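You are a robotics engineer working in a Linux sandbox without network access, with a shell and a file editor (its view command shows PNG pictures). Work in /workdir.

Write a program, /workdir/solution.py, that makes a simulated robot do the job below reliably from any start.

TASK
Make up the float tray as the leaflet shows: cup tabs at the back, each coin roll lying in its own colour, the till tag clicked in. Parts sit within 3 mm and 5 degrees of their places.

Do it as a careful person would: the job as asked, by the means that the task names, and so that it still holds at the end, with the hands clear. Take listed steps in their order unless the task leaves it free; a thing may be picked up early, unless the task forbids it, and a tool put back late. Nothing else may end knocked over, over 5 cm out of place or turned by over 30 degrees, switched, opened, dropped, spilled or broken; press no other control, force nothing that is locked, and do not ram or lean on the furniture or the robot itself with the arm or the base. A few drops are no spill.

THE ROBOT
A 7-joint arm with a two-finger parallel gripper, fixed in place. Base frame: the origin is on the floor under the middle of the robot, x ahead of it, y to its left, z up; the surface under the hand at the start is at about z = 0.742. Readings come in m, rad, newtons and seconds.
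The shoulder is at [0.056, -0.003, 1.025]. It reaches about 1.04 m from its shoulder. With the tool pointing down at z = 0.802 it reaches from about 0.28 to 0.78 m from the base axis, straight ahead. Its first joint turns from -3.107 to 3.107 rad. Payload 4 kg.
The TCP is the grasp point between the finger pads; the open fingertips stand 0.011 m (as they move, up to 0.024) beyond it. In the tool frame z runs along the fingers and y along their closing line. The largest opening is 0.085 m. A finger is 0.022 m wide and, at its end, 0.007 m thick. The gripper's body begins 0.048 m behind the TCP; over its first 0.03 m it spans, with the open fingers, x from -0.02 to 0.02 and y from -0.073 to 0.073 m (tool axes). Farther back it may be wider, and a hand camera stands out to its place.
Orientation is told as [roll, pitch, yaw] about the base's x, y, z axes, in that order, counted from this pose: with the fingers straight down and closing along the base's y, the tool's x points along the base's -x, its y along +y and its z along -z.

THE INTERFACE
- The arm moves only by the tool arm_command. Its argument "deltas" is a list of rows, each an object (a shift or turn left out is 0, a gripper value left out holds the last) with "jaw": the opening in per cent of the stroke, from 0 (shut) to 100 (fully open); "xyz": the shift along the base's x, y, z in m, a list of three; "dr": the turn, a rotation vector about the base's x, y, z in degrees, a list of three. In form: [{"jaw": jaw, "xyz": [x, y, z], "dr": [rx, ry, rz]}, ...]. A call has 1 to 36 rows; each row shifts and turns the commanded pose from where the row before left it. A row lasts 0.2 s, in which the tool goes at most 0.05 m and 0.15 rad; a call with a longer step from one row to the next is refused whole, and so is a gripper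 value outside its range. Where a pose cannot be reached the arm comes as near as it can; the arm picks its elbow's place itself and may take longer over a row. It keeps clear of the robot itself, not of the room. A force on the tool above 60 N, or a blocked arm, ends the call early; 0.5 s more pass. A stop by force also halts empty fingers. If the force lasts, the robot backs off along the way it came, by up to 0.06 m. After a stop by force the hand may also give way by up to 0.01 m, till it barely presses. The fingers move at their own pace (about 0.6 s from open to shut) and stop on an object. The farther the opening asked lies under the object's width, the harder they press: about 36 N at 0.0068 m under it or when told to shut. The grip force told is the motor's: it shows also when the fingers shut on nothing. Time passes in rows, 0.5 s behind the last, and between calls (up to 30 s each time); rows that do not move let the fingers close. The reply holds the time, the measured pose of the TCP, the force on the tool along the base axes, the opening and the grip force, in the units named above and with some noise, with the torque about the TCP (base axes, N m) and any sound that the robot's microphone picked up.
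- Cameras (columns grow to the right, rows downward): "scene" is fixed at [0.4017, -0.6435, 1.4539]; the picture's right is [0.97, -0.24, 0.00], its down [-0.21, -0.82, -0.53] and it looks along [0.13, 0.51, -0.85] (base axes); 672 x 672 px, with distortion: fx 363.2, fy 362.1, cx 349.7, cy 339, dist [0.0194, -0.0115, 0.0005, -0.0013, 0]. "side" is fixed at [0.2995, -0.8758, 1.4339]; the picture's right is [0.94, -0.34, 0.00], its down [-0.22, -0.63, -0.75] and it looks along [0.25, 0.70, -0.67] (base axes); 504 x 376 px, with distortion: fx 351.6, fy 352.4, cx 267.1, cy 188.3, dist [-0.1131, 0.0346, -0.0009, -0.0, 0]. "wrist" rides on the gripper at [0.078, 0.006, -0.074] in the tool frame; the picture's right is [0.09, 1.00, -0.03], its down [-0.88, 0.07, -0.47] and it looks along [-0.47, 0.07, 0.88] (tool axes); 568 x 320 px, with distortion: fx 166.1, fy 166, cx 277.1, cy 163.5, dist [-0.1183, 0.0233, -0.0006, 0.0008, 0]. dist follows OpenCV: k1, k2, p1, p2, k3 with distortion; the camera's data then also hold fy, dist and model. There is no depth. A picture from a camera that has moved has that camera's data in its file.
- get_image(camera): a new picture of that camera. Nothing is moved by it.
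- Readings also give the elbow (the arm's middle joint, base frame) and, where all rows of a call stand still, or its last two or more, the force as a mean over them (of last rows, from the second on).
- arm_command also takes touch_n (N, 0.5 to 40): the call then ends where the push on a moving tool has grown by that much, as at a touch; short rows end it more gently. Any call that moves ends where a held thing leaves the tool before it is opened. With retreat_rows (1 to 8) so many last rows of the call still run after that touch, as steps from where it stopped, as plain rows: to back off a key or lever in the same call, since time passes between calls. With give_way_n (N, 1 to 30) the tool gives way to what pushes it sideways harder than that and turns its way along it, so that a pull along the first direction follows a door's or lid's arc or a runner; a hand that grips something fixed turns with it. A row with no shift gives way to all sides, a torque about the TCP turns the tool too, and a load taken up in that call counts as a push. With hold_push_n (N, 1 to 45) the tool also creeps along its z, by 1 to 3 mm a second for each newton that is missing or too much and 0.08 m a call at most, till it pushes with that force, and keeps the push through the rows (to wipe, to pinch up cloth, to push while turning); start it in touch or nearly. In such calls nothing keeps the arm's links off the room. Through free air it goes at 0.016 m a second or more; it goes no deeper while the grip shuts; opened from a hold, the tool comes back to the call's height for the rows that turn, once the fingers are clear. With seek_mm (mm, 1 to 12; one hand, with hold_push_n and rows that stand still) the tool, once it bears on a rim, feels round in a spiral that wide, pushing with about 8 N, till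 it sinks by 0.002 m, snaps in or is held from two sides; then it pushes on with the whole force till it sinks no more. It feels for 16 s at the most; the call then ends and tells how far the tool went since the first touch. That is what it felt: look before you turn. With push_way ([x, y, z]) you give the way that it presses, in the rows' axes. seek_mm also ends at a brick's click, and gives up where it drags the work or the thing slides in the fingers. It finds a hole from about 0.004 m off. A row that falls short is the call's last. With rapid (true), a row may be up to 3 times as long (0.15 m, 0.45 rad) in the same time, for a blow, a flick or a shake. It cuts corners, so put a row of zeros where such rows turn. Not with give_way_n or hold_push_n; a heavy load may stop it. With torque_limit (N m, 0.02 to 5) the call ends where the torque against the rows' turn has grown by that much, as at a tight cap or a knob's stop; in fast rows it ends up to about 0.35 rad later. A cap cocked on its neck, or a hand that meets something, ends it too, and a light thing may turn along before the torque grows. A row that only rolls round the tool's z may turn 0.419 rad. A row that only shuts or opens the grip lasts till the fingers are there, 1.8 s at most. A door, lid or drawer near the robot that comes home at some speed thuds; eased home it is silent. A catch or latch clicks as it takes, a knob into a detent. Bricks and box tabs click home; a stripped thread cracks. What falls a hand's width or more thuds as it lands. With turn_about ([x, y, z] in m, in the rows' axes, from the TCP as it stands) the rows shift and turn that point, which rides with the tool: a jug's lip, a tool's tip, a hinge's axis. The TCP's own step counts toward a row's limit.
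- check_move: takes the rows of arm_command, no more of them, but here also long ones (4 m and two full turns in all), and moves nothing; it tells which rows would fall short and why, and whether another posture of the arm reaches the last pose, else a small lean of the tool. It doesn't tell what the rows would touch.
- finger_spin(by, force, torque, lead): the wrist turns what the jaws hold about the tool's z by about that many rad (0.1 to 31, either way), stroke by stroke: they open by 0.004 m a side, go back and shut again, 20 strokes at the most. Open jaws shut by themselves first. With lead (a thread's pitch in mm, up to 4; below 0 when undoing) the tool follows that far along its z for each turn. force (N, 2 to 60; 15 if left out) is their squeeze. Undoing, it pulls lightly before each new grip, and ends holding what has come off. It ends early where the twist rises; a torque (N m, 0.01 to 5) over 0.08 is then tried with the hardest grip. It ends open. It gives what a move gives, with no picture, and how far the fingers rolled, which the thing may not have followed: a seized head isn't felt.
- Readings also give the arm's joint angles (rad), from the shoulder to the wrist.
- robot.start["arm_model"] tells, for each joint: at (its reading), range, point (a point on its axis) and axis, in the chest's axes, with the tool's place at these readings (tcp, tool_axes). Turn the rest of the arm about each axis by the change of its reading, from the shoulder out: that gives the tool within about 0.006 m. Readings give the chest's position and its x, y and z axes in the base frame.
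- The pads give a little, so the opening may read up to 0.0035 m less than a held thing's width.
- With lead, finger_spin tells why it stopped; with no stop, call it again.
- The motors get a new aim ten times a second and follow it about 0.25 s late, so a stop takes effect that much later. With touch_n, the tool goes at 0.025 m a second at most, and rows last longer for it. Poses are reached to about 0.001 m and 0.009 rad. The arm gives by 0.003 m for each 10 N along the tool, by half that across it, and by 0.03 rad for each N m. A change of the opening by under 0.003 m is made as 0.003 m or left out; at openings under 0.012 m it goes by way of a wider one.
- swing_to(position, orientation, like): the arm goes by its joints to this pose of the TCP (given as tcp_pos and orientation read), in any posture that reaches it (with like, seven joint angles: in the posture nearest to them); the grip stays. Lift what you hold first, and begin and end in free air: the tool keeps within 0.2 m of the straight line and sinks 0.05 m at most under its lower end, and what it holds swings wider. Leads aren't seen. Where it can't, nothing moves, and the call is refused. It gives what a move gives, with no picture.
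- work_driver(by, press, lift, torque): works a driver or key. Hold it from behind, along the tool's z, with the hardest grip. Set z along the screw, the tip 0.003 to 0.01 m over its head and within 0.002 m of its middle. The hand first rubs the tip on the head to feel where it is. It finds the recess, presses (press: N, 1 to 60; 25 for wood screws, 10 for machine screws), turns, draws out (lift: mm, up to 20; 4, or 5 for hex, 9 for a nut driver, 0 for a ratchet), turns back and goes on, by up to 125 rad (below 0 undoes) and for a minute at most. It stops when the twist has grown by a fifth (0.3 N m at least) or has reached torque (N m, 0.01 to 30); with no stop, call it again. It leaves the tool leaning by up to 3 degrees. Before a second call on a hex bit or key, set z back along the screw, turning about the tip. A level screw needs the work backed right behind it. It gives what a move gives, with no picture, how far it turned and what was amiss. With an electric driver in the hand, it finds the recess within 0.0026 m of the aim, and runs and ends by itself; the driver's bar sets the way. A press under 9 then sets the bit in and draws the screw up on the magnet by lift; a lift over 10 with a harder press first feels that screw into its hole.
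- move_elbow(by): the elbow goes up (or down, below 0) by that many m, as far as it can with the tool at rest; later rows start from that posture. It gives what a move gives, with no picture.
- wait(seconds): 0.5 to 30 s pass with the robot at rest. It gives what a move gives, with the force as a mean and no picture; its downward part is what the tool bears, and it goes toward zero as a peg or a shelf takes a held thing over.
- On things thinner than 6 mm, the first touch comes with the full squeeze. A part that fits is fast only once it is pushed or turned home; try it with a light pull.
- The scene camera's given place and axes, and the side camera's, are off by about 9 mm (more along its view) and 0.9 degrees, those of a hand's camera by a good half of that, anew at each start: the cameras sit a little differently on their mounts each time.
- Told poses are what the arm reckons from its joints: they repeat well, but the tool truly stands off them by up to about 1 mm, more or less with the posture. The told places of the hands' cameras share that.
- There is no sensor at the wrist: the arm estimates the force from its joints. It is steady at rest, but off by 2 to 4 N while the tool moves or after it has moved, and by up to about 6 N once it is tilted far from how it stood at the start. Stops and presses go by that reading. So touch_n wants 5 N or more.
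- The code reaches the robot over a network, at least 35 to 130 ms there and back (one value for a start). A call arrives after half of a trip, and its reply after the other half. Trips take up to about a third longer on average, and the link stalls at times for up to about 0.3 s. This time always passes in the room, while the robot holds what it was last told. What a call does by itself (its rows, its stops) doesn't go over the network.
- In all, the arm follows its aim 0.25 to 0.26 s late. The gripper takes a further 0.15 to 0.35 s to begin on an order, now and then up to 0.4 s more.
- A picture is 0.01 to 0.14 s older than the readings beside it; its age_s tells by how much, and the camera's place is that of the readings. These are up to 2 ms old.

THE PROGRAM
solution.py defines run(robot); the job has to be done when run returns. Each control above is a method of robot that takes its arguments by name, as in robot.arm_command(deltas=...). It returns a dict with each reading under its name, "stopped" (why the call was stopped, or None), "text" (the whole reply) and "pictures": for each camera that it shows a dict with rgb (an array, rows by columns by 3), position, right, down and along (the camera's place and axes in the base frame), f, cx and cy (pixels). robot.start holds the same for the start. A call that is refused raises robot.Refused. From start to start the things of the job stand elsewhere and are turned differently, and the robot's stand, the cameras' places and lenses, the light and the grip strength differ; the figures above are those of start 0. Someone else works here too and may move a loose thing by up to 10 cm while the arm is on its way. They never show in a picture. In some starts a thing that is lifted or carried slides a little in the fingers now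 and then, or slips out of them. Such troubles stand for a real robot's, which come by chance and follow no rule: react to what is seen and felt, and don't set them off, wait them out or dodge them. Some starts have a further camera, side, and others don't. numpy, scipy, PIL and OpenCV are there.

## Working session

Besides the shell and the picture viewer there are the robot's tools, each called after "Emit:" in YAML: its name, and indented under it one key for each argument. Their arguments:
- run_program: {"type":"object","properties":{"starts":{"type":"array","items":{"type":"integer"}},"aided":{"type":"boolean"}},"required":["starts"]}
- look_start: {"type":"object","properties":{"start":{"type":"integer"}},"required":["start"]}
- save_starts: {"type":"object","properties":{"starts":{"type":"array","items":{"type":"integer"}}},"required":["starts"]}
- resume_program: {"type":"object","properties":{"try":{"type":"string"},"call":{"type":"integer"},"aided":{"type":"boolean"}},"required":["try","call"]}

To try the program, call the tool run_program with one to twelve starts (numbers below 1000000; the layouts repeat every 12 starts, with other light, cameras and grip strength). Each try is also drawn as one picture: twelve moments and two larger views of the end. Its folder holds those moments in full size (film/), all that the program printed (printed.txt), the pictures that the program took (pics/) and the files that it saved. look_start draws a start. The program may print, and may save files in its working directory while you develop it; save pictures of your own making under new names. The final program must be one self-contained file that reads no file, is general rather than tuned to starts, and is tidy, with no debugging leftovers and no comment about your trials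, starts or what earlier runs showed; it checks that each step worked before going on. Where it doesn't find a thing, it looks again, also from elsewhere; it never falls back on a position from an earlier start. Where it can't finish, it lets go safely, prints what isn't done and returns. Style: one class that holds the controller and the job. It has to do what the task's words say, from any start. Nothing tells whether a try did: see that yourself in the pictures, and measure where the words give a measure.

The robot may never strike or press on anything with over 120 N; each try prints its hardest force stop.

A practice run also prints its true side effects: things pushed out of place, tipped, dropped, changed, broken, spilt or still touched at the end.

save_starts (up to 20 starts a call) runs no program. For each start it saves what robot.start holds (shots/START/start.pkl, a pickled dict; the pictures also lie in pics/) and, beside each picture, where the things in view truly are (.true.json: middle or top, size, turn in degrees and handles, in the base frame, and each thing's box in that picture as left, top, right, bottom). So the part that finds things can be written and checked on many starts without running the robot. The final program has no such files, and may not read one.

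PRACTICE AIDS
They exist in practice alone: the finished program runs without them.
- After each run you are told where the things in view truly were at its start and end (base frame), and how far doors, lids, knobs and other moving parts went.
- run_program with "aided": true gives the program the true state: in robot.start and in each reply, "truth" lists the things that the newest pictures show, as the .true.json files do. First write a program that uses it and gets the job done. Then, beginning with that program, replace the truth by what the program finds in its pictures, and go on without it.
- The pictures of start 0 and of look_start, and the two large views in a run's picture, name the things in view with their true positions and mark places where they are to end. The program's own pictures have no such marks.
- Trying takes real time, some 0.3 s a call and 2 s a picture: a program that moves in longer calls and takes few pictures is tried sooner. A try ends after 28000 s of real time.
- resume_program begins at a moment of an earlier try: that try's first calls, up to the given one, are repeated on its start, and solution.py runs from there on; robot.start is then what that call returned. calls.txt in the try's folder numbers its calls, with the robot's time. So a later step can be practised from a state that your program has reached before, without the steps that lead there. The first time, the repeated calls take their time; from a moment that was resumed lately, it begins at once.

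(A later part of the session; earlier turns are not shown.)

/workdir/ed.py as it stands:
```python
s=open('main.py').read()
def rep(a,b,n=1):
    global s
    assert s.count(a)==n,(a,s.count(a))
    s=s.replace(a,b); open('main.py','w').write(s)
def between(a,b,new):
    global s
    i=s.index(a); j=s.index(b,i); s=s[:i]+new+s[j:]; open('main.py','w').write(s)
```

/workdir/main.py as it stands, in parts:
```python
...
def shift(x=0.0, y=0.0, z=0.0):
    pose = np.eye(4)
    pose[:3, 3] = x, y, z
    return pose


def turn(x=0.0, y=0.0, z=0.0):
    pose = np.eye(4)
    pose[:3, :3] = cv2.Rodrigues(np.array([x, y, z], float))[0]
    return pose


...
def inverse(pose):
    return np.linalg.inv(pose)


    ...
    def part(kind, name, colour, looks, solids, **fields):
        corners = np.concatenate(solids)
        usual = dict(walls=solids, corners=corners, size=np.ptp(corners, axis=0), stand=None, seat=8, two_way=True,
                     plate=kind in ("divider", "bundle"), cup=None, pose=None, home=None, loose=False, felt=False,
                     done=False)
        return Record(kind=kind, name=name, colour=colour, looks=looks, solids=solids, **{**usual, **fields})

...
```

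```bash
cd /workdir && sed -n 860,1250p main.py
```

```text
        for part in sorted(waiting, key=lambda part: part.kind != "cup"):
            if part.kind != "divider":
                part.pose = self.spot(part)
        self.slot_dividers()
        for part in waiting:
            part.home = part.pose if part.home is None else part.home

    def survey(self):
        """Looks over the whole table, each time from other places than the time before."""
        aside = next(self.sidesteps)
        self.overview = [self.look_down(x, y + aside, height, lean=0.35) for x, y, height in SURVEY]
        self.take_stock()

    def part_sight(self, part, view, pose, pivot=np.eye(4)):
        if part.kind == "roll" and np.linalg.norm((pose - self.goal_of(part))[:3, 3]) < 0.035:
            pale = view.rgb.min(2)
            crest = self.silhouette(view, [slab(30, 8, part.size[2] - 1, part.size[2])], pose)
            contrast = np.minimum(pale / np.percentile(pale[crest], 30), 1)
            return self.sight(view, part.solids, contrast, pose, pivot=pivot)
        if part.colour:
            return self.sight(view, part.solids, purity(view, part.colour), pose, pivot=pivot)
        x, _, z = (inverse(pose) @ view.camera)[:3, 3]
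        if part.kind == "tag" and abs(x) > 0.2 * z:
            label = box(4, 4.01, -16.5, 16.5, 19, 45) * [np.sign(x), 1, 1]
            return self.sight(view, [label], -np.sqrt(view.rgb[..., 0]), pose, pivot=pivot)
        top = [slab(*part.size[:2], part.size[2] - 0.5, part.size[2])]
        return self.sight(view, top, view.rgb[..., 2], pose, ~bare(view), pivot, ~grow(~bare(view), 6))

    def between_bands(self, part, view, pose):
        """A roll's pose, moved along its axis to where its two white bands show, and how plainly they do."""
        slides = np.arange(-14, 14.1, 0.2)
        spots = np.array([[[slide + end * 0.38 * part.size[0] + beside, y, part.size[2] - 0.3]
                           for end in (-1, 1) for beside in (-3, 0, 3) for y in (-3, 0, 3)] for slide in slides])
        pixels = project(view.lens, apply(inverse(view.camera) @ pose @ zoom(self.unit), spots))
        ridges = sample(view.rgb.min(2), pixels, cv2.INTER_CUBIC).reshape(-1, 2, 3, 3).mean(3) @ [-0.5, 1, -0.5]
        plain = np.sqrt(np.maximum(ridges, 0)).mean(1) ** 2
        return pose @ shift(x=slides[plain.argmax()] * self.unit), plain.max()

    def refine(self, part, views, pose, reaches=(6, 4, 2, 2)):
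        """Fits an upright part to the views: its pose and the share of its outline that was found."""
        spread = [0.001 if part.kind == "divider" else 0.006, 0.006, 0.0005, 1e-5, 1e-5, 0.1]
        x, share, hits = align([self.part_sight(part, view, pose) for view in views], spread, reaches)
        return pose @ nudge(x), share if hits > 9 else 0.0

    def inspect(self, part):
        """Looks closely where the part should stand as it came; tells whether it does, and notes its pose."""
        hint = part.pose
        if hint is None:
            return False
        for _ in range(3):
            yaw = (heading(hint) - bearing(hint) + np.pi / 2) % np.pi - np.pi / 2 + bearing(hint)
            view = self.look_down(*hint[:2, 3], 0.20, yaw)
            area = around(hint, {"bundle": 0.14, "cup": 0.11}.get(part.kind, 0.07))
            score, pose = self.scan(view, self.pattern(part, view), area, 0.0015,
                                    np.radians(np.arange(-90, 90, 2 if part.kind == "divider" else 4)))
            if score < (0.7 if part.kind == "divider" else 0.3) or distance(pose, part.pose) > 0.05:
                return False
            off, hint = inverse(pose) @ hint, pose
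            if abs(off[1, 3]) < (0.006 if part.plate else 0.015) and abs(off[0, 3]) < 0.015:
                break
        ways = [pose] if part.two_way else [pose, pose @ turn(z=np.pi)]
        pose, share = max((self.refine(part, [view], way @ shift(z=part.seat * self.unit)) for way in ways),
                          key=lambda fit: fit[1])
        if share < 0.35:
            return False
        part.pose, part.views = pose, [view]
        if part.kind == "cup":
            return self.find_tab(part)
        beside = self.silhouette(view, [part.stand], hint) & ~self.silhouette(view, part.solids, pose)
        if coloured(view, "wood")[beside].mean() < 0.25:
            return False
        part.home = pose
        return True

    def find_tab(self, part):
        """Looks along a cup, so that a tab at its far end stands out beyond its body."""
        ways = sorted([part.pose, part.pose @ turn(z=np.pi)], key=lambda way: -np.cos(heading(way) - bearing(way)))
        for way, other, lean in ((*ways, 0.55), (*ways[::-1], 0.0)):
            view = self.look_down(*apply(way, [-0.05, 0, 0])[:2], 0.20, heading(ways[0]), lean)
            mask = coloured(view, part.colour)
            body = grow(self.silhouette(view, part.solids[:1], way), 1)
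            tab = self.silhouette(view, part.solids[1:], way)
            beyond = self.silhouette(view, [part.solids[1] + [0, 0, 14]], way) & ~grow(tab, 1)
            shares = [(mask & area & ~body).sum() / max(1, (area & ~body).sum()) for area in (tab, beyond)]
            if (tab & ~body & view.clear).any() and (shares[0] < 0.35 or shares[0] - shares[1] > 0.4):
                part.views.append(view)
                part.pose, share = self.refine(part, part.views, other if shares[0] < 0.35 else way)
                return share > 0.45
        return False

    def find(self, part):
        """Notes where the part is now, looking farther and farther afield; tells whether it was found."""
        if not part.loose:
            if self.inspect(part):
                return True
            self.survey()
            if self.inspect(part):
                return True
            part.loose = True
        doubtful = [(-0.18, None)]
        if part.pose is not None and self.locate(part, part.pose, doubtful):
            return True
        self.survey()
        hints = [self.spot(part) if part.colour else None, self.goal_of(part), part.home]
        if part.pose is not None:
            hints += [shift(x, y) @ part.pose for x, y in ((-0.15, 0), (0, 0.2), (0, -0.2))]
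        if any(self.locate(part, hint, doubtful) for hint in hints if hint is not None):
            return True
        pose = max(doubtful, key=lambda guess: guess[0])[1]
        part.pose = part.pose if pose is None else pose
        return pose is not None

    # ------------------------------------------------------------ finding a part that lies in any way

    def surroundings(self, part):
        """All that is known to stand on the table but this part."""
        if self.tray is None:
            return []
        things = blocks(self.tray, TRAY_WALLS, self.unit, ("black",))
        for colour, label in zip(CELLS, LABELS):
            things += blocks(self.tray, [label], self.unit, (colour, "white"))
        for other in self.parts:
            if other.stand is not None and other.home is not None:
                things += blocks(at_height(other.home, self.table), [other.stand], self.unit, ("wood",))
            if other is not part and other.pose is not None:
                things += blocks(other.pose, other.walls, self.unit, other.looks + ("white",) * (other.kind != "cup"))
        return things

    def weigh(self, part, view, things):
        """Notes in the view how far off the known things are, and which pixels speak for the part or against it."""
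        rays = self.lens.rays
        view.depth = (self.table - view.camera[2, 3]) / np.minimum(rays @ view.camera[2, :3], -0.01)
        kinds = [("table",)] + list({thing.looks for thing in things})
        owner = np.zeros(view.depth.shape, int)
        for thing in things:
            corners = box(*np.outer(thing.half, [-1, 1]).ravel())
            camera = inverse(thing.pose) @ view.camera
            flat = flatten(apply(inverse(camera), corners))
            window = np.nonzero(cv2.inRange(rays, (*flat.min(0), 1), (*flat.max(0), 1)))
            depth = entry(camera[:3, 3], rays[window] @ camera[:3, :3].T, corners)
            owner[window] = np.where(depth < view.depth[window], kinds.index(thing.looks), owner[window])
            view.depth[window] = np.minimum(depth, view.depth[window])
        matches = [grow(owner == k, 2) & resembles(view, looks) for k, looks in enumerate(kinds)]
        explained = grow(~grow(~matches[0], 2), 2) | np.any(matches[1:], 0)
        view.own = resembles(view, part.looks)
        view.votes = np.where(view.own, np.where(explained, 0.0, 1.0), -1.0) * view.clear
        # patches too large for the part, such as the leaflet, say nothing
        patches, _ = ndimage.label(ndimage.binary_fill_holes(view.votes > 0))
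        spots = rays * view.depth[..., None]
        for number, window in enumerate(ndimage.find_objects(patches), 1):
            patch = patches[window] == number
            if np.ptp(spots[window][patch], axis=0).max() > 1.2 * part.size.max() * self.unit + 0.04:
                view.votes[window][patch] = -0.1

    def votes_at(self, views, points):
        """The mean vote of the views that have a free sight of each point; a point hidden from all counts against."""
        total, count = -0.15, 0.5
        for view in views:
            seen = apply(inverse(view.camera), points)
            pixels = project(self.lens, seen)
            free = (seen[..., 2] < sample(view.depth, pixels, cv2.INTER_NEAREST) + 0.003) * sample(view.clear, pixels)
            total, count = total + free * sample(np.minimum(view.votes, 1.6 * view.votes), pixels), count + free
        return total / count

    def propose(self, part, views, middle):
        """Poses that put the part where the votes are for it, climbed to from many random beginnings."""
        random, cell = np.random.default_rng(0), 0.003
        origin = np.array([middle[0] - 0.2, middle[1] - 0.2, self.table - 1.5 * cell])
        votes = self.votes_at(views, origin + cell * np.moveaxis(np.indices((134, 134, 46), np.float32), 0, -1))
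        weight = ndimage.uniform_filter(np.maximum(votes, 0), 5).clip(0).ravel().astype(float) ** 0.7 + 1e-12
        centre = np.array([0, 0, part.size[2] / 2]) * self.unit
        inner = np.concatenate([random.dirichlet(np.full(len(solid), 1 / len(solid)), count) @ solid
                                for solid, count in zip(part.solids, (100, 25))]) * self.unit - centre
        faces = np.tile(np.concatenate([np.eye(3), -np.eye(3)]), (10, 1))
        outer = np.where(faces, faces * (part.size / 2 * self.unit + 0.007), inner[:60])
        points = np.concatenate([inner, outer])

        def merit(places, turns):
            spots = (points @ turns.as_matrix().transpose(0, 2, 1) + places[:, None] - origin) / cell
            values = ndimage.map_coordinates(votes, np.moveaxis(spots, -1, 0), order=1, cval=-1.5)
            sideways = 1.02 - abs(turns.as_matrix()[:, 2] @ faces.T)
            return values[:, :len(inner)].mean(1) - np.average(np.maximum(values[:, len(inner):], 0), 1, sideways)

        def climb(turns, level=None):
            cells = np.unravel_index(random.choice(votes.size, len(turns), p=weight / weight.sum()), votes.shape)
            places = origin + cell * np.stack(cells, 1)
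            places[:, 2] = level or places[:, 2]
            merits = merit(places, turns)
            for lap, stride in enumerate(np.geomspace(0.012, 0.001, 80 if level else 160)):
                if lap % 40 == 20:
                    keep = np.argsort(-merits)[:int(0.45 * len(merits))]
                    places, turns, merits = places[keep], turns[keep], merits[keep]
                steps = stride * random.normal(size=(len(merits), 6)) * (random.random((len(merits), 6)) < 0.45)
                moves, spins = turns.apply(steps[:, :3]), turns.apply(30 * steps[:, 3:])
                if level:
                    moves, spins = moves * [1, 1, 0], spins * [0, 0, 1]
                tried = places + moves, Rotation.from_rotvec(spins) * turns
                gained = merit(*tried)
                better = gained > merits
                places[better], merits[better] = tried[0][better], gained[better]
                turns = Rotation.from_quat(np.where(better[:, None], tried[1].as_quat(), turns.as_quat()))
            return [nudge([*places[k], *turns[k].as_rotvec()]) for k in np.argsort(-merits)]

        lying, leaning = [], []
        for face in FACES[:3 if part.two_way else 6]:
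            rest = self.at_rest(part, face) @ shift(*centre)
            spins = Rotation.from_rotvec(np.outer(random.uniform(-np.pi, np.pi, 250), [0, 0, 1]))
            lying.append(climb(spins * Rotation.from_matrix(rest[:3, :3]), rest[2, 3])[0])
        for pose in climb(Rotation.from_quat(random.normal(size=(1600, 4)))):
            if all(distance(pose, other) > 0.015 or abs(np.diag(inverse(other) @ pose)).min() < 0.95
                   for other in leaning):
                leaning.append(pose)
        flips = [np.eye(4)] + [turn(*axis) for axis in np.pi * np.eye(3)] * (not part.two_way)
        return [pose @ flip @ shift(*-centre) for pose in lying + leaning[:8 // len(flips) + 1] for flip in flips]

    def agreement(self, part, views, pose):
        """How well the pose covers the votes for the part, and nothing else; what would be hidden counts against it."""
        inside = area = beside = rim = 0
        for view in views:
            camera = zoom(1 / self.unit) @ inverse(pose) @ view.camera
            shape = self.silhouette(view, part.solids, pose) & view.clear
            depth = entry(camera[:3, 3], self.lens.rays[shape] @ camera[:3, :3].T, part.corners)
            halo = grow(shape, 4) & ~grow(shape, 1)
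            votes = np.where(depth < view.depth[shape] + 0.003, view.votes[shape], -0.2)
            inside, area = inside + votes.sum(), area + shape.sum()
            beside, rim = beside + (view.votes[halo] > 0).sum(), rim + halo.sum()
        return inside / max(area, 1) - beside / max(rim, 1)

    def at_rest(self, part, pose):
        """The pose, tipped over to lie on the table on its nearest face."""
        middle = shift(z=part.size[2] / 2 * self.unit)
        up = pose[2, :3]
        face = np.sign(up) * (abs(up) == abs(up).max())
        if part.kind == "cup":
            face = face + [0.24 * (face[2] < 0), 0, 0.08 * (face[2] == 0)]
        tipped = pose @ middle @ turn(*Rotation.align_vectors([up], [face])[0].as_rotvec()) @ inverse(middle)
        return shift(z=self.table - apply(tipped, part.corners * self.unit)[:, 2].min()) @ tipped

    def polish(self, part, views, pose, free):
        """Fits the part's outline to the views; unless it is free, it keeps its height and tilt."""
        pivot = inverse(pose) @ shift(*apply(pose, [0, 0, part.size[2] / 2 * self.unit]))
        sights = [self.sight(view, part.solids, cv2.GaussianBlur(np.float32(view.own), (0, 0), 0.8), pose, pivot=pivot)
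                  for view in views]
        slack = 1.0 if free else 1e-3
        x, _, _ = align(sights, [0.003, 0.003, 0.003 * slack, 0.08 * slack, 0.08 * slack, 0.08], [5, 3, 2])
        return pose @ pivot @ nudge(x) @ inverse(pivot)

    def right_way_up(self, part, views, pose):
        """Of the poses with the same outline, the one that suits the print, or else the most upright one."""
        pivot = shift(z=part.size[2] / 2 * self.unit)
        spins = {"roll": [np.arctan2(-pose[2, 1], pose[2, 2])], "cup": [0]}.get(part.kind, [0, np.pi])
        ways = [pose @ pivot @ turn(x=spin) @ inverse(pivot) for spin in spins]

        def printed(way):
            total = 0
            for view in views:
                x, y, _ = np.sign((inverse(way) @ view.camera)[:3, 3])
                label, text = box(4 * x, 4.1 * x, -16, 16, 29, 45), box(18 * y, 60 * y, 7 * y, 7.1 * y, 5, 60)
                patch = label if part.kind == "tag" else text
                total += (self.silhouette(view, [patch], way) & coloured(view, part.colour or "label")).sum()
            return total

        return max(ways, key=printed if part.kind in ("bundle", "tag") else lambda way: way[2, 2])

    def recognise(self, part, views, hint):
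        """The part's likeliest pose in these views, and its score. What leans on nothing has to lie on the table."""
        things = self.surroundings(part)
        for view in views:
            self.weigh(part, view, things)
        kin = [each for each in self.parts if each.looks == part.looks and each.kind == part.kind]
        seats = [self.goal_of(each) for each in kin if not each.done] + [each.home for each in kin if each.loose]
        seats = [pose for pose in seats if pose is not None and distance(pose, hint) < 0.17]
        if seats and not part.colour:
            pose, share = max((self.refine(part, views, seat, (3, 2)) for seat in seats), key=lambda fit: fit[1])
            if share > (0.3 if part.plate else 0.5):
                return pose, share
        guesses = [(pose, False) for pose in seats]
        for pose in [hint] + self.propose(part, views, hint[:2, 3]):
            pose = self.right_way_up(part, views, pose)
            guesses.append((self.at_rest(part, pose), False))
            if gap(blocks(pose, [part.corners], self.unit), things) < 0.008:
                guesses.append((pose, True))
        poses = [self.polish(part, views, pose, free) for pose, free in guesses]
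        scores = [self.agreement(part, views, pose) - 0.06 * free - 2 * max(0, distance(pose, hint) - 0.08)
                  for pose, (_, free) in zip(poses, guesses)]
        return self.right_way_up(part, views, poses[np.argmax(scores)]), max(scores)

    def locate(self, part, hint, doubtful):
        """Looks at a spot from several sides; tells whether the part lies thereabouts, and notes its pose.

        Poses that are not sure enough are added to doubtful with their scores.
        """
        for near in (0.05, 0.09):
            if part.kind == "roll" and distance(hint, self.goal_of(part)) < 0.08 and self.see_seat(part):
                return True
            views = [self.look_down(*pulled_in(shift(x, y) @ hint, 0.36, 0.68)[:2, 3], height, bearing(hint) / 2, lean)
                     for x, y, height, lean in RING]
            if distance(hint, self.tray) < 0.15 and not self.follow_tray(views[0]):
                self.refind_tray()
            pose, score = self.recognise(part, views, hint)
            if score > 0.06 and distance(pose, hint) < near:
                part.pose = pose
                return not self.near_seat(part) or self.see_seat(part) or part.kind != "roll"
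            doubtful.append((score, pose))
            if score < -0.33:
                break
            hint = pose
        return False

    # ------------------------------------------------------------ choosing a grip

    def usual_grips(self, part):
        """Grips by the first handle, leaning in the plane of the pads.

        The tool goes in at entry and shuts at final, both in the part's frame. Between the two, the lower finger
        raises a plate that lies aslant or flat.
        """
        point, axis, width = part.handles[0]
        width, height, depth = np.multiply([width, part.size[2], part.size[2] - point[2]], self.unit)
        up = np.copysign(1, part.pose[2, 1])
        foot, slant = shift(y=-up * width / 2), np.arcsin(min(1, abs(part.pose[2, 1])))
        swings = [swing for swing in (0, 0.25, 0.5, 0.8) if swing <= part.plate * slant]
        for side, lean, swing in product((0, np.pi), LEANS, swings):
            tool = (shift(*np.multiply(point, self.unit)) @ shift(z=0.006 * abs(lean) * (part.kind != "roll"))
                    @ CLOSING[axis] @ turn(z=side) @ turn(y=lean) @ shift(z=FINGERTIP) @ DOWN)
            raised = foot @ turn(x=-up * swing) @ inverse(foot)
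            for spare in (0.009 if part.kind == "roll" else 0.013, 0.005):
                opening = max(0.013, (width + spare / 2 + depth * np.sin(swing)) / np.cos(swing) + spare / 2)
                edge = apply(foot, [0, 0, height])
                under = edge - apply(raised, edge - [0, up * (opening - width - spare) / 2 * (swing > 0), 0])
                yield Record(entry=shift(*under) @ raised @ tool, final=raised @ tool, held=inverse(tool), width=width,
                             opening=opening, shut=0, effort=abs(lean) + 2 * swing ** 2 + 0.5 * (spare < 0.006))

    def other_grips(self, part):
        """Grips by the other handles, gentle and never deeper than the part's underside."""
        lowest = apply(part.pose, part.corners * self.unit)[:, 2].min() + 0.0005
        for rank, (point, axis, width) in enumerate(part.handles[1:]):
            width *= self.unit
            for side, lean in product((0, np.pi), np.radians(np.arange(0, 360, 15))):
                tool = (part.pose @ shift(*np.multiply(point, self.unit)) @ CLOSING[axis] @ turn(z=side) @ turn(y=lean)
                        @ shift(z=fingertip(width) - 0.007) @ DOWN)
                tips = apply(tool, [[-0.011, 0, fingertip(width)], [0.011, 0, fingertip(width)]])[:, 2].min()
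                tool = inverse(part.pose) @ shift(z=max(0, lowest - tips)) @ tool
                for spare in (0.013, 0.006):
                    yield Record(entry=tool, final=tool, held=inverse(tool), width=width, shut=width - 0.004,
                                 opening=np.clip(width + spare, 0.013, WIDE_OPEN),
                                 effort=0.15 * rank + 0.5 * (spare < 0.01))

    @staticmethod
    def strain(tool, opening, things):
        """How awkward a tool pose is; infinite if the arm cannot take it or the hand has no room there."""
        tilt = np.arccos(np.clip(-tool[2, 2], -1, 1))
        wrist = tool @ shift(z=-HAND_LENGTH)
        if tilt > 1.15 or wrist_twist(tool) > 2.85 - tilt / 2 or wrist[0, 3] > max(0.70, tool[0, 3] + 0.02):
            return np.inf
        if not (within_reach(tool) and within_reach(shift(z=0.035) @ tool) and wrist_bend(tool) < 1.9):
            return np.inf
        room = gap(hand(tool, opening), things)
        return np.inf if room < -0.003 else tilt ** 2 + 0.1 * wrist_twist(tool) ** 2 + 400 * max(0, 0.0005 - room)

    def find_table_edge(self):
        """The table's front edge to the right of the robot, as a pose whose x runs in over the table, or None."""
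        if self.table_edge is None:
            view = self.look_down(0.20, -0.48, 0.24, -1.3, 0.1)
            top = resembles(view, ("table",)) & ~grow(abs(cv2.Laplacian(cv2.blur(view.val, (3, 3)), -1)) > 0.03, 1)
            step = [(0, 20, -110, 110, 1.0), (-20, 0, -110, 110, -1.0)]
            score, pose = self.scan(view, [(top, 0, step)], (0.04, 0.36, -0.60, -0.36), 0.002,
                                    np.radians(np.arange(-30, 30, 2)))
            strip = [box(0, 50, -100, 100, -0.01, 0)]
            unlike = np.linalg.norm(view.rgb - np.median(view.rgb[self.silhouette(view, strip, pose)], 0), axis=2)
            sight = self.sight(view, strip, -np.minimum(unlike, 0.15), pose, ~top)
            x, _, hits = align([sight], [0.004, 1e-5, 1e-5, 1e-5, 1e-5, 0.02], [6, 4, 3])
            self.table_edge = pose @ nudge(x) if score > 0.25 and hits > 12 else None
        return self.table_edge

    def rests(self, part, things):
        """Poses from which the part is easier to take.

        A plate juts over the table's edge; the others stand upright, or else lie with their top towards the robot.
        """
        if part.plate:
            if self.find_table_edge() is None:
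                return []
            foot = self.table_edge @ shift(x=0.8 * part.size[2] * self.unit - 0.006)
            return [self.at_rest(part, foot @ turn(y=-np.pi / 2) @ turn(z=k * np.pi / 2)) for k in (1, -1)]
        homes = [each.home[:2, 3] for each in self.parts if each.kind == "cup" and each.home is not None]
        homes.append(self.tray[:2, 3] - [0.15, 0])
        spots = [shift(*(a + b) / 2, self.table) for a, b in combinations_with_replacement(homes, 2)]
        spot = max(spots, key=lambda spot: min(0.1, gap(blocks(spot, [slab(0.001, 0.001, 0, 0.1)]), things))
                   - 0.2 * abs(distance(spot, shift(*SHOULDER)) - 0.56))
        ways = (turn(z=yaw) @ face for yaw in np.radians(np.arange(0, 360, 30)) for face in FACES[:5])
```

```bash
cd /workdir && sed -n 1250,1620p main.py
```

```text
        ways = (turn(z=yaw) @ face for yaw in np.radians(np.arange(0, 360, 30)) for face in FACES[:5])
        return [self.at_rest(part, spot @ turn(z=bearing(spot)) @ way) for way in ways if way[2, 2] - way[0, 2] > 0.4]

    def table_top(self):
        edge = shift(0.1, 0, self.table) if self.table_edge is None else self.table_edge
        return blocks(edge, [box(0, 1, -2, 2, -0.05, 0)])

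    def plan(self, part):
        """The easiest grip, with the rest that it takes the part to if not to the tray; None if there is none."""
        others, table = self.surroundings(part), self.table_top()
        things = others + table
        beside = things + blocks(part.pose, part.walls, self.unit)
        options = []
        for grip in self.usual_grips(part):
            effort = grip.effort + self.strain(part.pose @ grip.entry, grip.opening, beside if part.loose else table)
            if effort < min([np.inf] + [option[0] for option in options]):
                effort += self.strain(self.placing_pose(part, grip.held), grip.width, things if part.loose else table)
                options.append((effort, grip, None))
        if not any(option[0] < 1.6 + part.plate for option in options):
            grips = [(grip.effort + self.strain(part.pose @ grip.entry, grip.opening, beside), grip)
                     for grip in self.other_grips(part)]
            grips.sort(key=lambda each: each[0])
            for (effort, grip), rest in product(grips[:40], self.rests(part, others)):
                effort += 1.5 + self.strain(rest @ inverse(grip.held), grip.opening, things) + 0.1 * abs(heading(rest))
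                options.append((effort + 4 * (not part.plate and rest[2, 2] < 0.5), grip, rest))
        effort, grip, rest = min(options, key=lambda option: option[0], default=(np.inf, None, None))
        return Record(**vars(grip), rest=rest) if effort < np.inf else None

    # ------------------------------------------------------------ handling parts

    def holds(self, part):
        return max(0.0008, part.grip.width - 0.006) < self.reply["gripper_width"] < part.grip.width + 0.004

    def pick(self, part, grip):
        """Takes the part and notes its pose in the tool's frame; tells whether it is held."""
        depth = FINGERTIP - apply(inverse(grip.entry), part.corners * self.unit)[:, 2].min()
        back = min(depth, 0.04) + 0.012
        if not self.travel(part.pose @ grip.entry @ shift(z=-back), grip.opening):
            return False
        if not part.loose:
            view = self.look()
            _, share = self.refine(part, [view], part.pose, (3, 2))
            joint, joint_share = self.refine(part, part.views + [view], part.pose, (3, 2))
            if share < 0.3 or joint_share < 0.7 * share:
                return False
            part.pose = joint
        entry, final = part.pose @ grip.entry, part.pose @ grip.final
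        self.settle(entry @ shift(z=0.006 - back))
        self.go(entry, step=0.003, touch_n=7)
        if (inverse(entry) @ self.tool)[2, 3] > -0.003:
            if not np.allclose(entry, final):
                self.go(final, step=0.004)
            part.grip, part.loose, part.felt, part.done = grip, True, False, False
            self.jaws(grip.shut)
            if self.holds(part):
                off = inverse(self.tool) @ final
                part.held = shift(off[0, 3], 0, off[2, 3]) @ turn(y=rotvec(off)[1]) @ grip.held
                self.carrying = part
                self.go(shift(z=0.03) @ self.aim, step=0.008)
                return True
            self.jaws(grip.opening)
        self.go(self.aim @ shift(z=-back), step=0.01)
        return False

    def let_go(self, spare):
        self.carrying = None
        self.jaws(max(0.013, self.reply["gripper_width"] + spare))
        self.go(self.aim @ shift(z=-0.03), step=0.006)

    def set_down(self, part, rest):
        """Puts the held part down by feel."""
        tool = rest @ inverse(part.held)
        if self.travel(shift(z=0.025) @ tool):
            self.settle(shift(z=0.022) @ tool)
        if self.go(at_height(self.aim, tool[2, 3] - 0.001), step=0.003, touch_n=7) or (self.tool - tool)[2, 3] < 0.004:
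            part.pose = at_height(part.pose, rest[2, 3])
        self.let_go(part.grip.opening - part.grip.width)

    def measure_divider(self, part):
        """Finds the far end of the held divider against the dark tray."""
        part.held = part.held @ turn(z=np.pi * (part.held[0, 0] < 0))
        over = self.aim
        along = np.arange(20, 150, 0.25)
        for back in (0.055, 0.10, 0.015):
            self.go(over @ part.held @ shift(x=-back) @ inverse(part.held))
            view = self.look()
            to_camera = inverse(view.camera) @ view.tool @ part.held @ zoom(self.unit)
            lines = np.array([[[x, y, part.size[2]] for x in along] for y in (-0.7, 0, 0.7, -8, 8)])
            light = sample(np.where(self.lens.sharp, view.val, 1), project(self.lens, apply(to_camera, lines)))
            edge, flanks = light[:3].mean(0), light[3:].min(0)
            ends = np.flatnonzero((edge < (np.percentile(edge, 85) + np.percentile(flanks, 20)) / 2))
            if len(ends) and ends[0] > 16 and flanks[ends[0] - 16] < 0.55:
                part.held = part.held @ shift(x=(along[ends[0]] - part.size[0] / 2) * self.unit)
                break
        return view

    def check_hold(self, part, view):
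        """Corrects the part's pose in the hand by this view."""
        pivot = inverse(part.held) @ shift(z=FINGERTIP - 0.006)
        sight = self.part_sight(part, view, view.tool @ part.held, pivot)
        spreads = {"divider": [5e-4, 5e-4, 1e-4, 1e-4, 1e-3, 0.004], "tag": [0.001, 5e-4, 0.001, 1e-4, 0.01, 0.025]}
        x, share, hits = align([sight], spreads.get(part.kind, [0.003, 5e-4, 0.002, 0.004, 0.04, 0.004]), [8, 5, 3, 2])
        if share > 0.4 and hits > 15:
            part.held = part.held @ pivot @ nudge(x * [1, 0, 1, 1, 1, 1]) @ inverse(pivot)

    def placing_pose(self, part, held):
        goal = self.goal_of(part)
        ways = [goal, goal @ turn(z=np.pi)] if part.two_way else [goal]
        pose = min((way @ inverse(held) for way in ways), key=wrist_twist)
        if part.kind == "roll":
            # only the thin tips of the fingers fit between a roll and its cup
            tips = apply(pose, [[-0.011, 0, FINGERTIP], [0.011, 0, FINGERTIP]])[:, 2].min()
            pose = shift(z=self.table + CUP_RIM * self.unit - 0.004 - tips) @ pose
        return pose

    def press_home(self, part):
        """Presses down; on the tag harder each time, till the click is heard."""
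        rest = [{"xyz": [0, 0, 0]}] * 8
        for force in (12, 25, 42) if part.kind == "tag" else (12,):
            self.note(self.robot.arm_command(deltas=rest, hold_push_n=force, push_way=[0, 0, -1]))
            if self.clicked:
                break
        self.note(self.robot.arm_command(deltas=rest, hold_push_n=2, push_way=[0, 0, -1]))
        self.aim = self.tool.copy()

    def lower_in(self, part, rise, aside):
        """Lowers the part by feel, taking up the arm's error on the last stretch; returns how far it fell short."""
        pose = aside @ self.placing_pose(part, part.held)
        self.settle(shift(z=rise) @ pose)
        if self.go(shift(z=0.007) @ pose, step=0.003, touch_n=12 if part.kind == "tag" else 7):
            if part.kind == "roll":
                view = self.look()
                part.held = inverse(view.tool) @ self.between_bands(part, view, view.tool @ part.held)[0]
                pose = aside @ self.placing_pose(part, part.held)
            if part.colour:
                self.aim = self.tool.copy()
            self.go(shift(z=0 if part.colour else -0.002) @ pose, step=0.002, touch_n=7)
        return (self.tool - pose)[2, 3]

    def place(self, part):
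        """Carries the held part to the tray and sets it in; tells whether it went in, and holds on to it if not."""
        rise, entered = np.multiply(LOWERING[part.kind], self.unit)
        self.travel(shift(z=rise) @ self.placing_pose(part, part.held), stay_high=True)
        for attempt, (dx, dy) in enumerate(PROBES):
            if part.kind == "divider":
                self.go(shift(z=rise + 0.01) @ self.placing_pose(part, part.held))
            view = self.measure_divider(part) if part.kind == "divider" else self.look()
            if part.kind != "roll":
                self.check_hold(part, view)
            if attempt == 1 or (attempt == 0 and self.tray_shift(view) is None):
                self.refind_tray()
                self.travel(shift(z=rise) @ self.placing_pose(part, part.held), stay_high=True)
            self.clicked = False
            short = self.lower_in(part, rise, shift(*apply(turn(z=heading(self.aim)), [dx * MM, dy * MM, 0])))
            if short < entered:
                if part.kind == "tag":
                    self.press_home(part)
                part.felt = self.clicked if part.kind == "tag" else short < 0.002
                self.let_go(0.0014 if part.kind == "roll" else 0.003)
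                return True
            self.go(shift(z=rise + 0.02 - short) @ self.aim, step=0.01)
        return False

    def put_fingers_on(self, top, rise=0.012, opening=0.0):
        """Brings the fingertips down on a spot till they touch; tells whether they came near it."""
        tips = min((top @ turn(z=side) @ DOWN for side in (0, np.pi)), key=wrist_twist)
        tips[:3, :3] = lean_to_reach(shift(z=0.06) @ tips)[:3, :3]
        tool = tips @ shift(z=-fingertip(opening))
        if not self.travel(shift(z=rise + 0.008) @ tool, opening):
            return False
        self.settle(shift(z=rise) @ tool)
        self.go(shift(z=-0.004) @ tool, step=0.001, touch_n=5)
        return True

    def lift_off(self):
        """Ends a push, in which the arm has moved its aim by itself."""
        self.aim = self.tool.copy()
        self.go(shift(z=0.012) @ self.aim, step=0.002)
        self.aim = self.tool.copy()

    def press_in(self, part):
        """Presses on a part that shows in its place; tells by the click or the fingers' height whether it is home."""
        self.clicked = False
        if not self.put_fingers_on(part.pose @ shift(z=part.size[2] * self.unit), 0.03):
            return False
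        self.press_home(part)
        part.pose = at_height(part.pose, apply(self.tool, [0, 0, FINGERTIP])[2] - part.size[2] * self.unit)
        self.lift_off()
        return self.clicked or self.misfit(part)[0][2] < 0.0025

    def astride(self, part):
        """Where the fingertips go astride a cup's tab or onto a roll's shoulders, and their opening there."""
        if part.kind == "cup":
            return part.pose @ shift(*CUP_TAB.mean(0) * self.unit) @ CLOSING["x"], 0.016
        aside, width = self.misfit(part)[0][1] - self.cup_offset(part)[1] / 2, part.size[2] * self.unit
        opening = np.clip(CUP_MOUTH * self.unit - 2 * (abs(aside) + 0.0132), 0, 0.75 * width)
        return part.pose @ shift(z=(width + np.sqrt(width ** 2 - opening ** 2)) / 2), opening

    def centre(self, part):
        """Slides a roll, or a cup that holds one, to its place without lifting it, making up for the arm's give."""
        spot, opening = self.astride(part)
        if not self.put_fingers_on(spot, opening=opening):
            return
        place, (offset, angles) = self.goal_of(part), self.misfit(part)
        goal = place @ turn(z=-angles[2]) @ shift(*-offset[:2]) @ inverse(place) @ self.tool
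        if part.kind == "cup":
            self.jaws(0)
        else:
            self.go(shift(z=-0.002) @ self.aim, step=0.001)
        for _ in range(3):
            aim = shift(*(goal - self.tool)[:2, 3]) @ self.aim @ turn(z=heading(inverse(self.tool) @ goal))
            if not self.go(aim, step=0.0007, touch_n=25) or distance(goal, self.tool) < 0.0004:
                break
        self.go(self.tool, step=0.001)
        if opening < 0.012:
            # fingers that part on a roll's crest would roll it back
            self.lift_off()
        self.let_go(0.0025)

    def drag_clear(self, part):
        """Draws a part that cannot be gripped to where it has more room and is nearer."""
        things = self.surroundings(part)
        middle = apply(part.pose, [0, 0, part.size[2] / 2 * self.unit])

        def merit(way):
            room = sum(min(0.04, gap(blocks(shift(*way * k) @ part.pose, part.walls, self.unit), things))
                       for k in (0.4, 1))
            return room - 0.3 * abs(distance(shift(*middle + way), shift(*SHOULDER)) - 0.55)

        way = max((apply(turn(z=angle), [0.04, 0, 0]) for angle in np.radians(np.arange(0, 360, 20))), key=merit)
        above = apply(zoom(1 / self.unit) @ inverse(part.pose), middle + [0, 0, 0.2])
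        drop = min(0.2, *(entry(above, -part.pose[2, :3], wall) * self.unit for wall in part.walls))
        if self.put_fingers_on(shift(*middle + [0, 0, 0.2 - drop]) @ turn(z=heading(part.pose))):
            self.go(shift(*way) @ self.aim, step=0.003, hold_push_n=5)
            self.lift_off()

    # ------------------------------------------------------------ the job

    def misfit(self, part):
        """How far the part is shifted and turned from its place."""
        off = inverse(self.goal_of(part)) @ part.pose
        return off[:3, 3], rotvec(off @ turn(z=np.pi * (part.two_way and off[0, 0] < 0)))

    def near_seat(self, part):
        offset, angles = self.misfit(part)
        play = {"bundle": (0.025, 0.007, 0.005), "roll": (0.016, 0.012, 0.008), "tag": (0.005, 0.005, 0.012)}
        askew = 0.3 if part.kind == "roll" else 0.15
        return all(abs(offset) < play.get(part.kind, 0.005)) and all(abs(angles) < askew)

    def see_seat(self, part):
        """Looks down on the part's place in the tray; tells whether the part shows there, and notes its pose."""
        goal = self.goal_of(part)
        view = self.look_down(*apply(goal, [0.05 if part.kind == "tag" else 0.01, 0, 0])[:2], 0.2, heading(goal))
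        self.follow_tray(view)
        pose, share = self.refine(part, [view], self.goal_of(part), (8, 5, 3, 2))
        if part.kind == "roll":
            pose, plain = self.between_bands(part, view, pose)
            share *= plain > 0.12
        if share <= 0.33:
            return False
        part.pose = pose
        if part.cup:
            pose, share = self.refine(part.cup, [view], self.goal_of(part.cup), (4, 3, 2))
            part.cup.pose = pose if share > 0.4 else part.cup.pose
        return True

    def sits_true(self, part, tolerance):
        """Whether the part is close enough to its place; a roll has to suit both its cell and its cup."""
        (offset, angles), cup = self.misfit(part), self.cup_offset(part)
        worst = np.linalg.norm([offset[:2] + cup / 2, offset[:2] - cup / 2], axis=1).max()
        return not part.colour or (worst < tolerance and abs(angles[2]) < 28 * tolerance)

    def work_on(self, part, tolerance):
        """Does the next thing that a part of known pose needs; tells whether its pose is still known afterwards."""
        if self.near_seat(part):
            if not part.felt:
                part.felt = part.kind in ("cup", "roll") or self.press_in(part)
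            cup_true = not part.cup or self.sits_true(part.cup, tolerance + 0.0004)
            part.done = part.felt and cup_true and self.sits_true(part, tolerance)
            if part.done:
                return True
            if part.kind == "roll":
                self.centre(part if cup_true else part.cup)
                return self.see_seat(part)
        grip, source = self.plan(part), part.pose
        if grip is None:
            part.loose = True
            self.drag_clear(part)
        elif self.pick(part, grip):
            if grip.rest is None and self.place(part):
                return (part.kind == "tag" and part.felt) or self.see_seat(part)
            self.set_down(part, grip.rest if grip.rest is not None else self.way_back(part, source))
        return False

    def way_back(self, part, source):
        """Where a part that would not go in can be put down."""
        if part.stand is not None and part.home is not None:
            rests = [part.home @ turn(z=side) for side in (0, np.pi)]
        else:
            rests = self.rests(part, self.surroundings(part))
        return min(rests, key=lambda rest: self.strain(rest @ inverse(part.held), part.grip.width, self.table_top()),
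                   default=source)

    def fit(self, part, known):
        """Works on a part till it sits in its place, or cannot be found, or the tries are used up."""
        for attempt in range(12):
            if part.done or self.reply["t"] > PATIENCE or not (known or self.find(part)):
                return
            try:
                known = self.work_on(part, (0.0014 if part.cup else 0.0018) + 0.0001 * attempt)
            except self.Slipped:
                known = False

    def review(self, parts):
        """Looks again at fitted parts, and puts right those that have been knocked since."""
        for part in parts:
            if part.done and part.colour:
                seen = self.see_seat(part)
                part.done = seen and self.sits_true(part, 0.0024)
                self.fit(part, seen)

    def make_up_tray(self):
        self.take_posture()
        if not any(self.calibrate(spot) for spot in SURVEY):
            print("The float tray was not found.")
            return
        dividers, bundles, cups, rolls, tag = ([part for part in self.parts if part.kind == kind]
                                               for kind in ("divider", "bundle", "cup", "roll", "tag"))
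        for step in (dividers, bundles, cups[:3], cups[3:], rolls, tag):
            if step[0] is not bundles[0] and step[0] is not cups[3]:
                self.survey()
            slips = self.slips
            for part in step + step:
                self.fit(part, False)
            self.review(rolls if step is tag and self.slips > slips else step)
            if not all(part.done for part in step):
                return

    def clear_hand(self):
        """Puts down whatever is still held and lifts the hand away."""
        with suppress(self.Slipped, self.robot.Refused):
            if self.carrying:
                self.set_down(self.carrying, self.way_back(self.carrying, self.carrying.home))
        with suppress(self.Slipped, self.robot.Refused):
            self.go(lean_to_reach(at_height(self.aim, max(self.aim[2, 3], self.table + 0.2))))

    def run(self):
        try:
            self.make_up_tray()
        except Exception as trouble:
            print(f"Stopped early: {trouble!r}")
        self.clear_hand()
        missing = [part.name for part in self.parts if not part.done]
        print("Not done: " + ", ".join(missing) if missing else "The float tray is made up.")


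def run(robot):
    FloatTrayJob(robot).run()
```

```bash
cd /workdir && cp main.py main_v6.py && python3 - <<'E'
from ed import *
rep('''        goal = place @ turn(z=-angles[2]) @ shift(*-offset[:2]) @ inverse(place) @ self.tool
''','''        way = -offset[:2] * (0.75 if part.kind == "cup" else 1.0)
        goal = place @ turn(z=-angles[2]) @ shift(*way) @ inverse(place) @ self.tool
''')
E
diff main_v6.py main.py; cp main.py solution.py; python3 -m py_compile solution.py && python3 -m pyflakes solution.py 2>&1 | head; awk 'length>120' solution.py | wc -l
```

```text
1454c1454,1455
<         goal = place @ turn(z=-angles[2]) @ shift(*-offset[:2]) @ inverse(place) @ self.tool
---
>         way = -offset[:2] * (0.75 if part.kind == "cup" else 1.0)
>         goal = place @ turn(z=-angles[2]) @ shift(*way) @ inverse(place) @ self.tool
python3.13: No module named pyflakes
0
```

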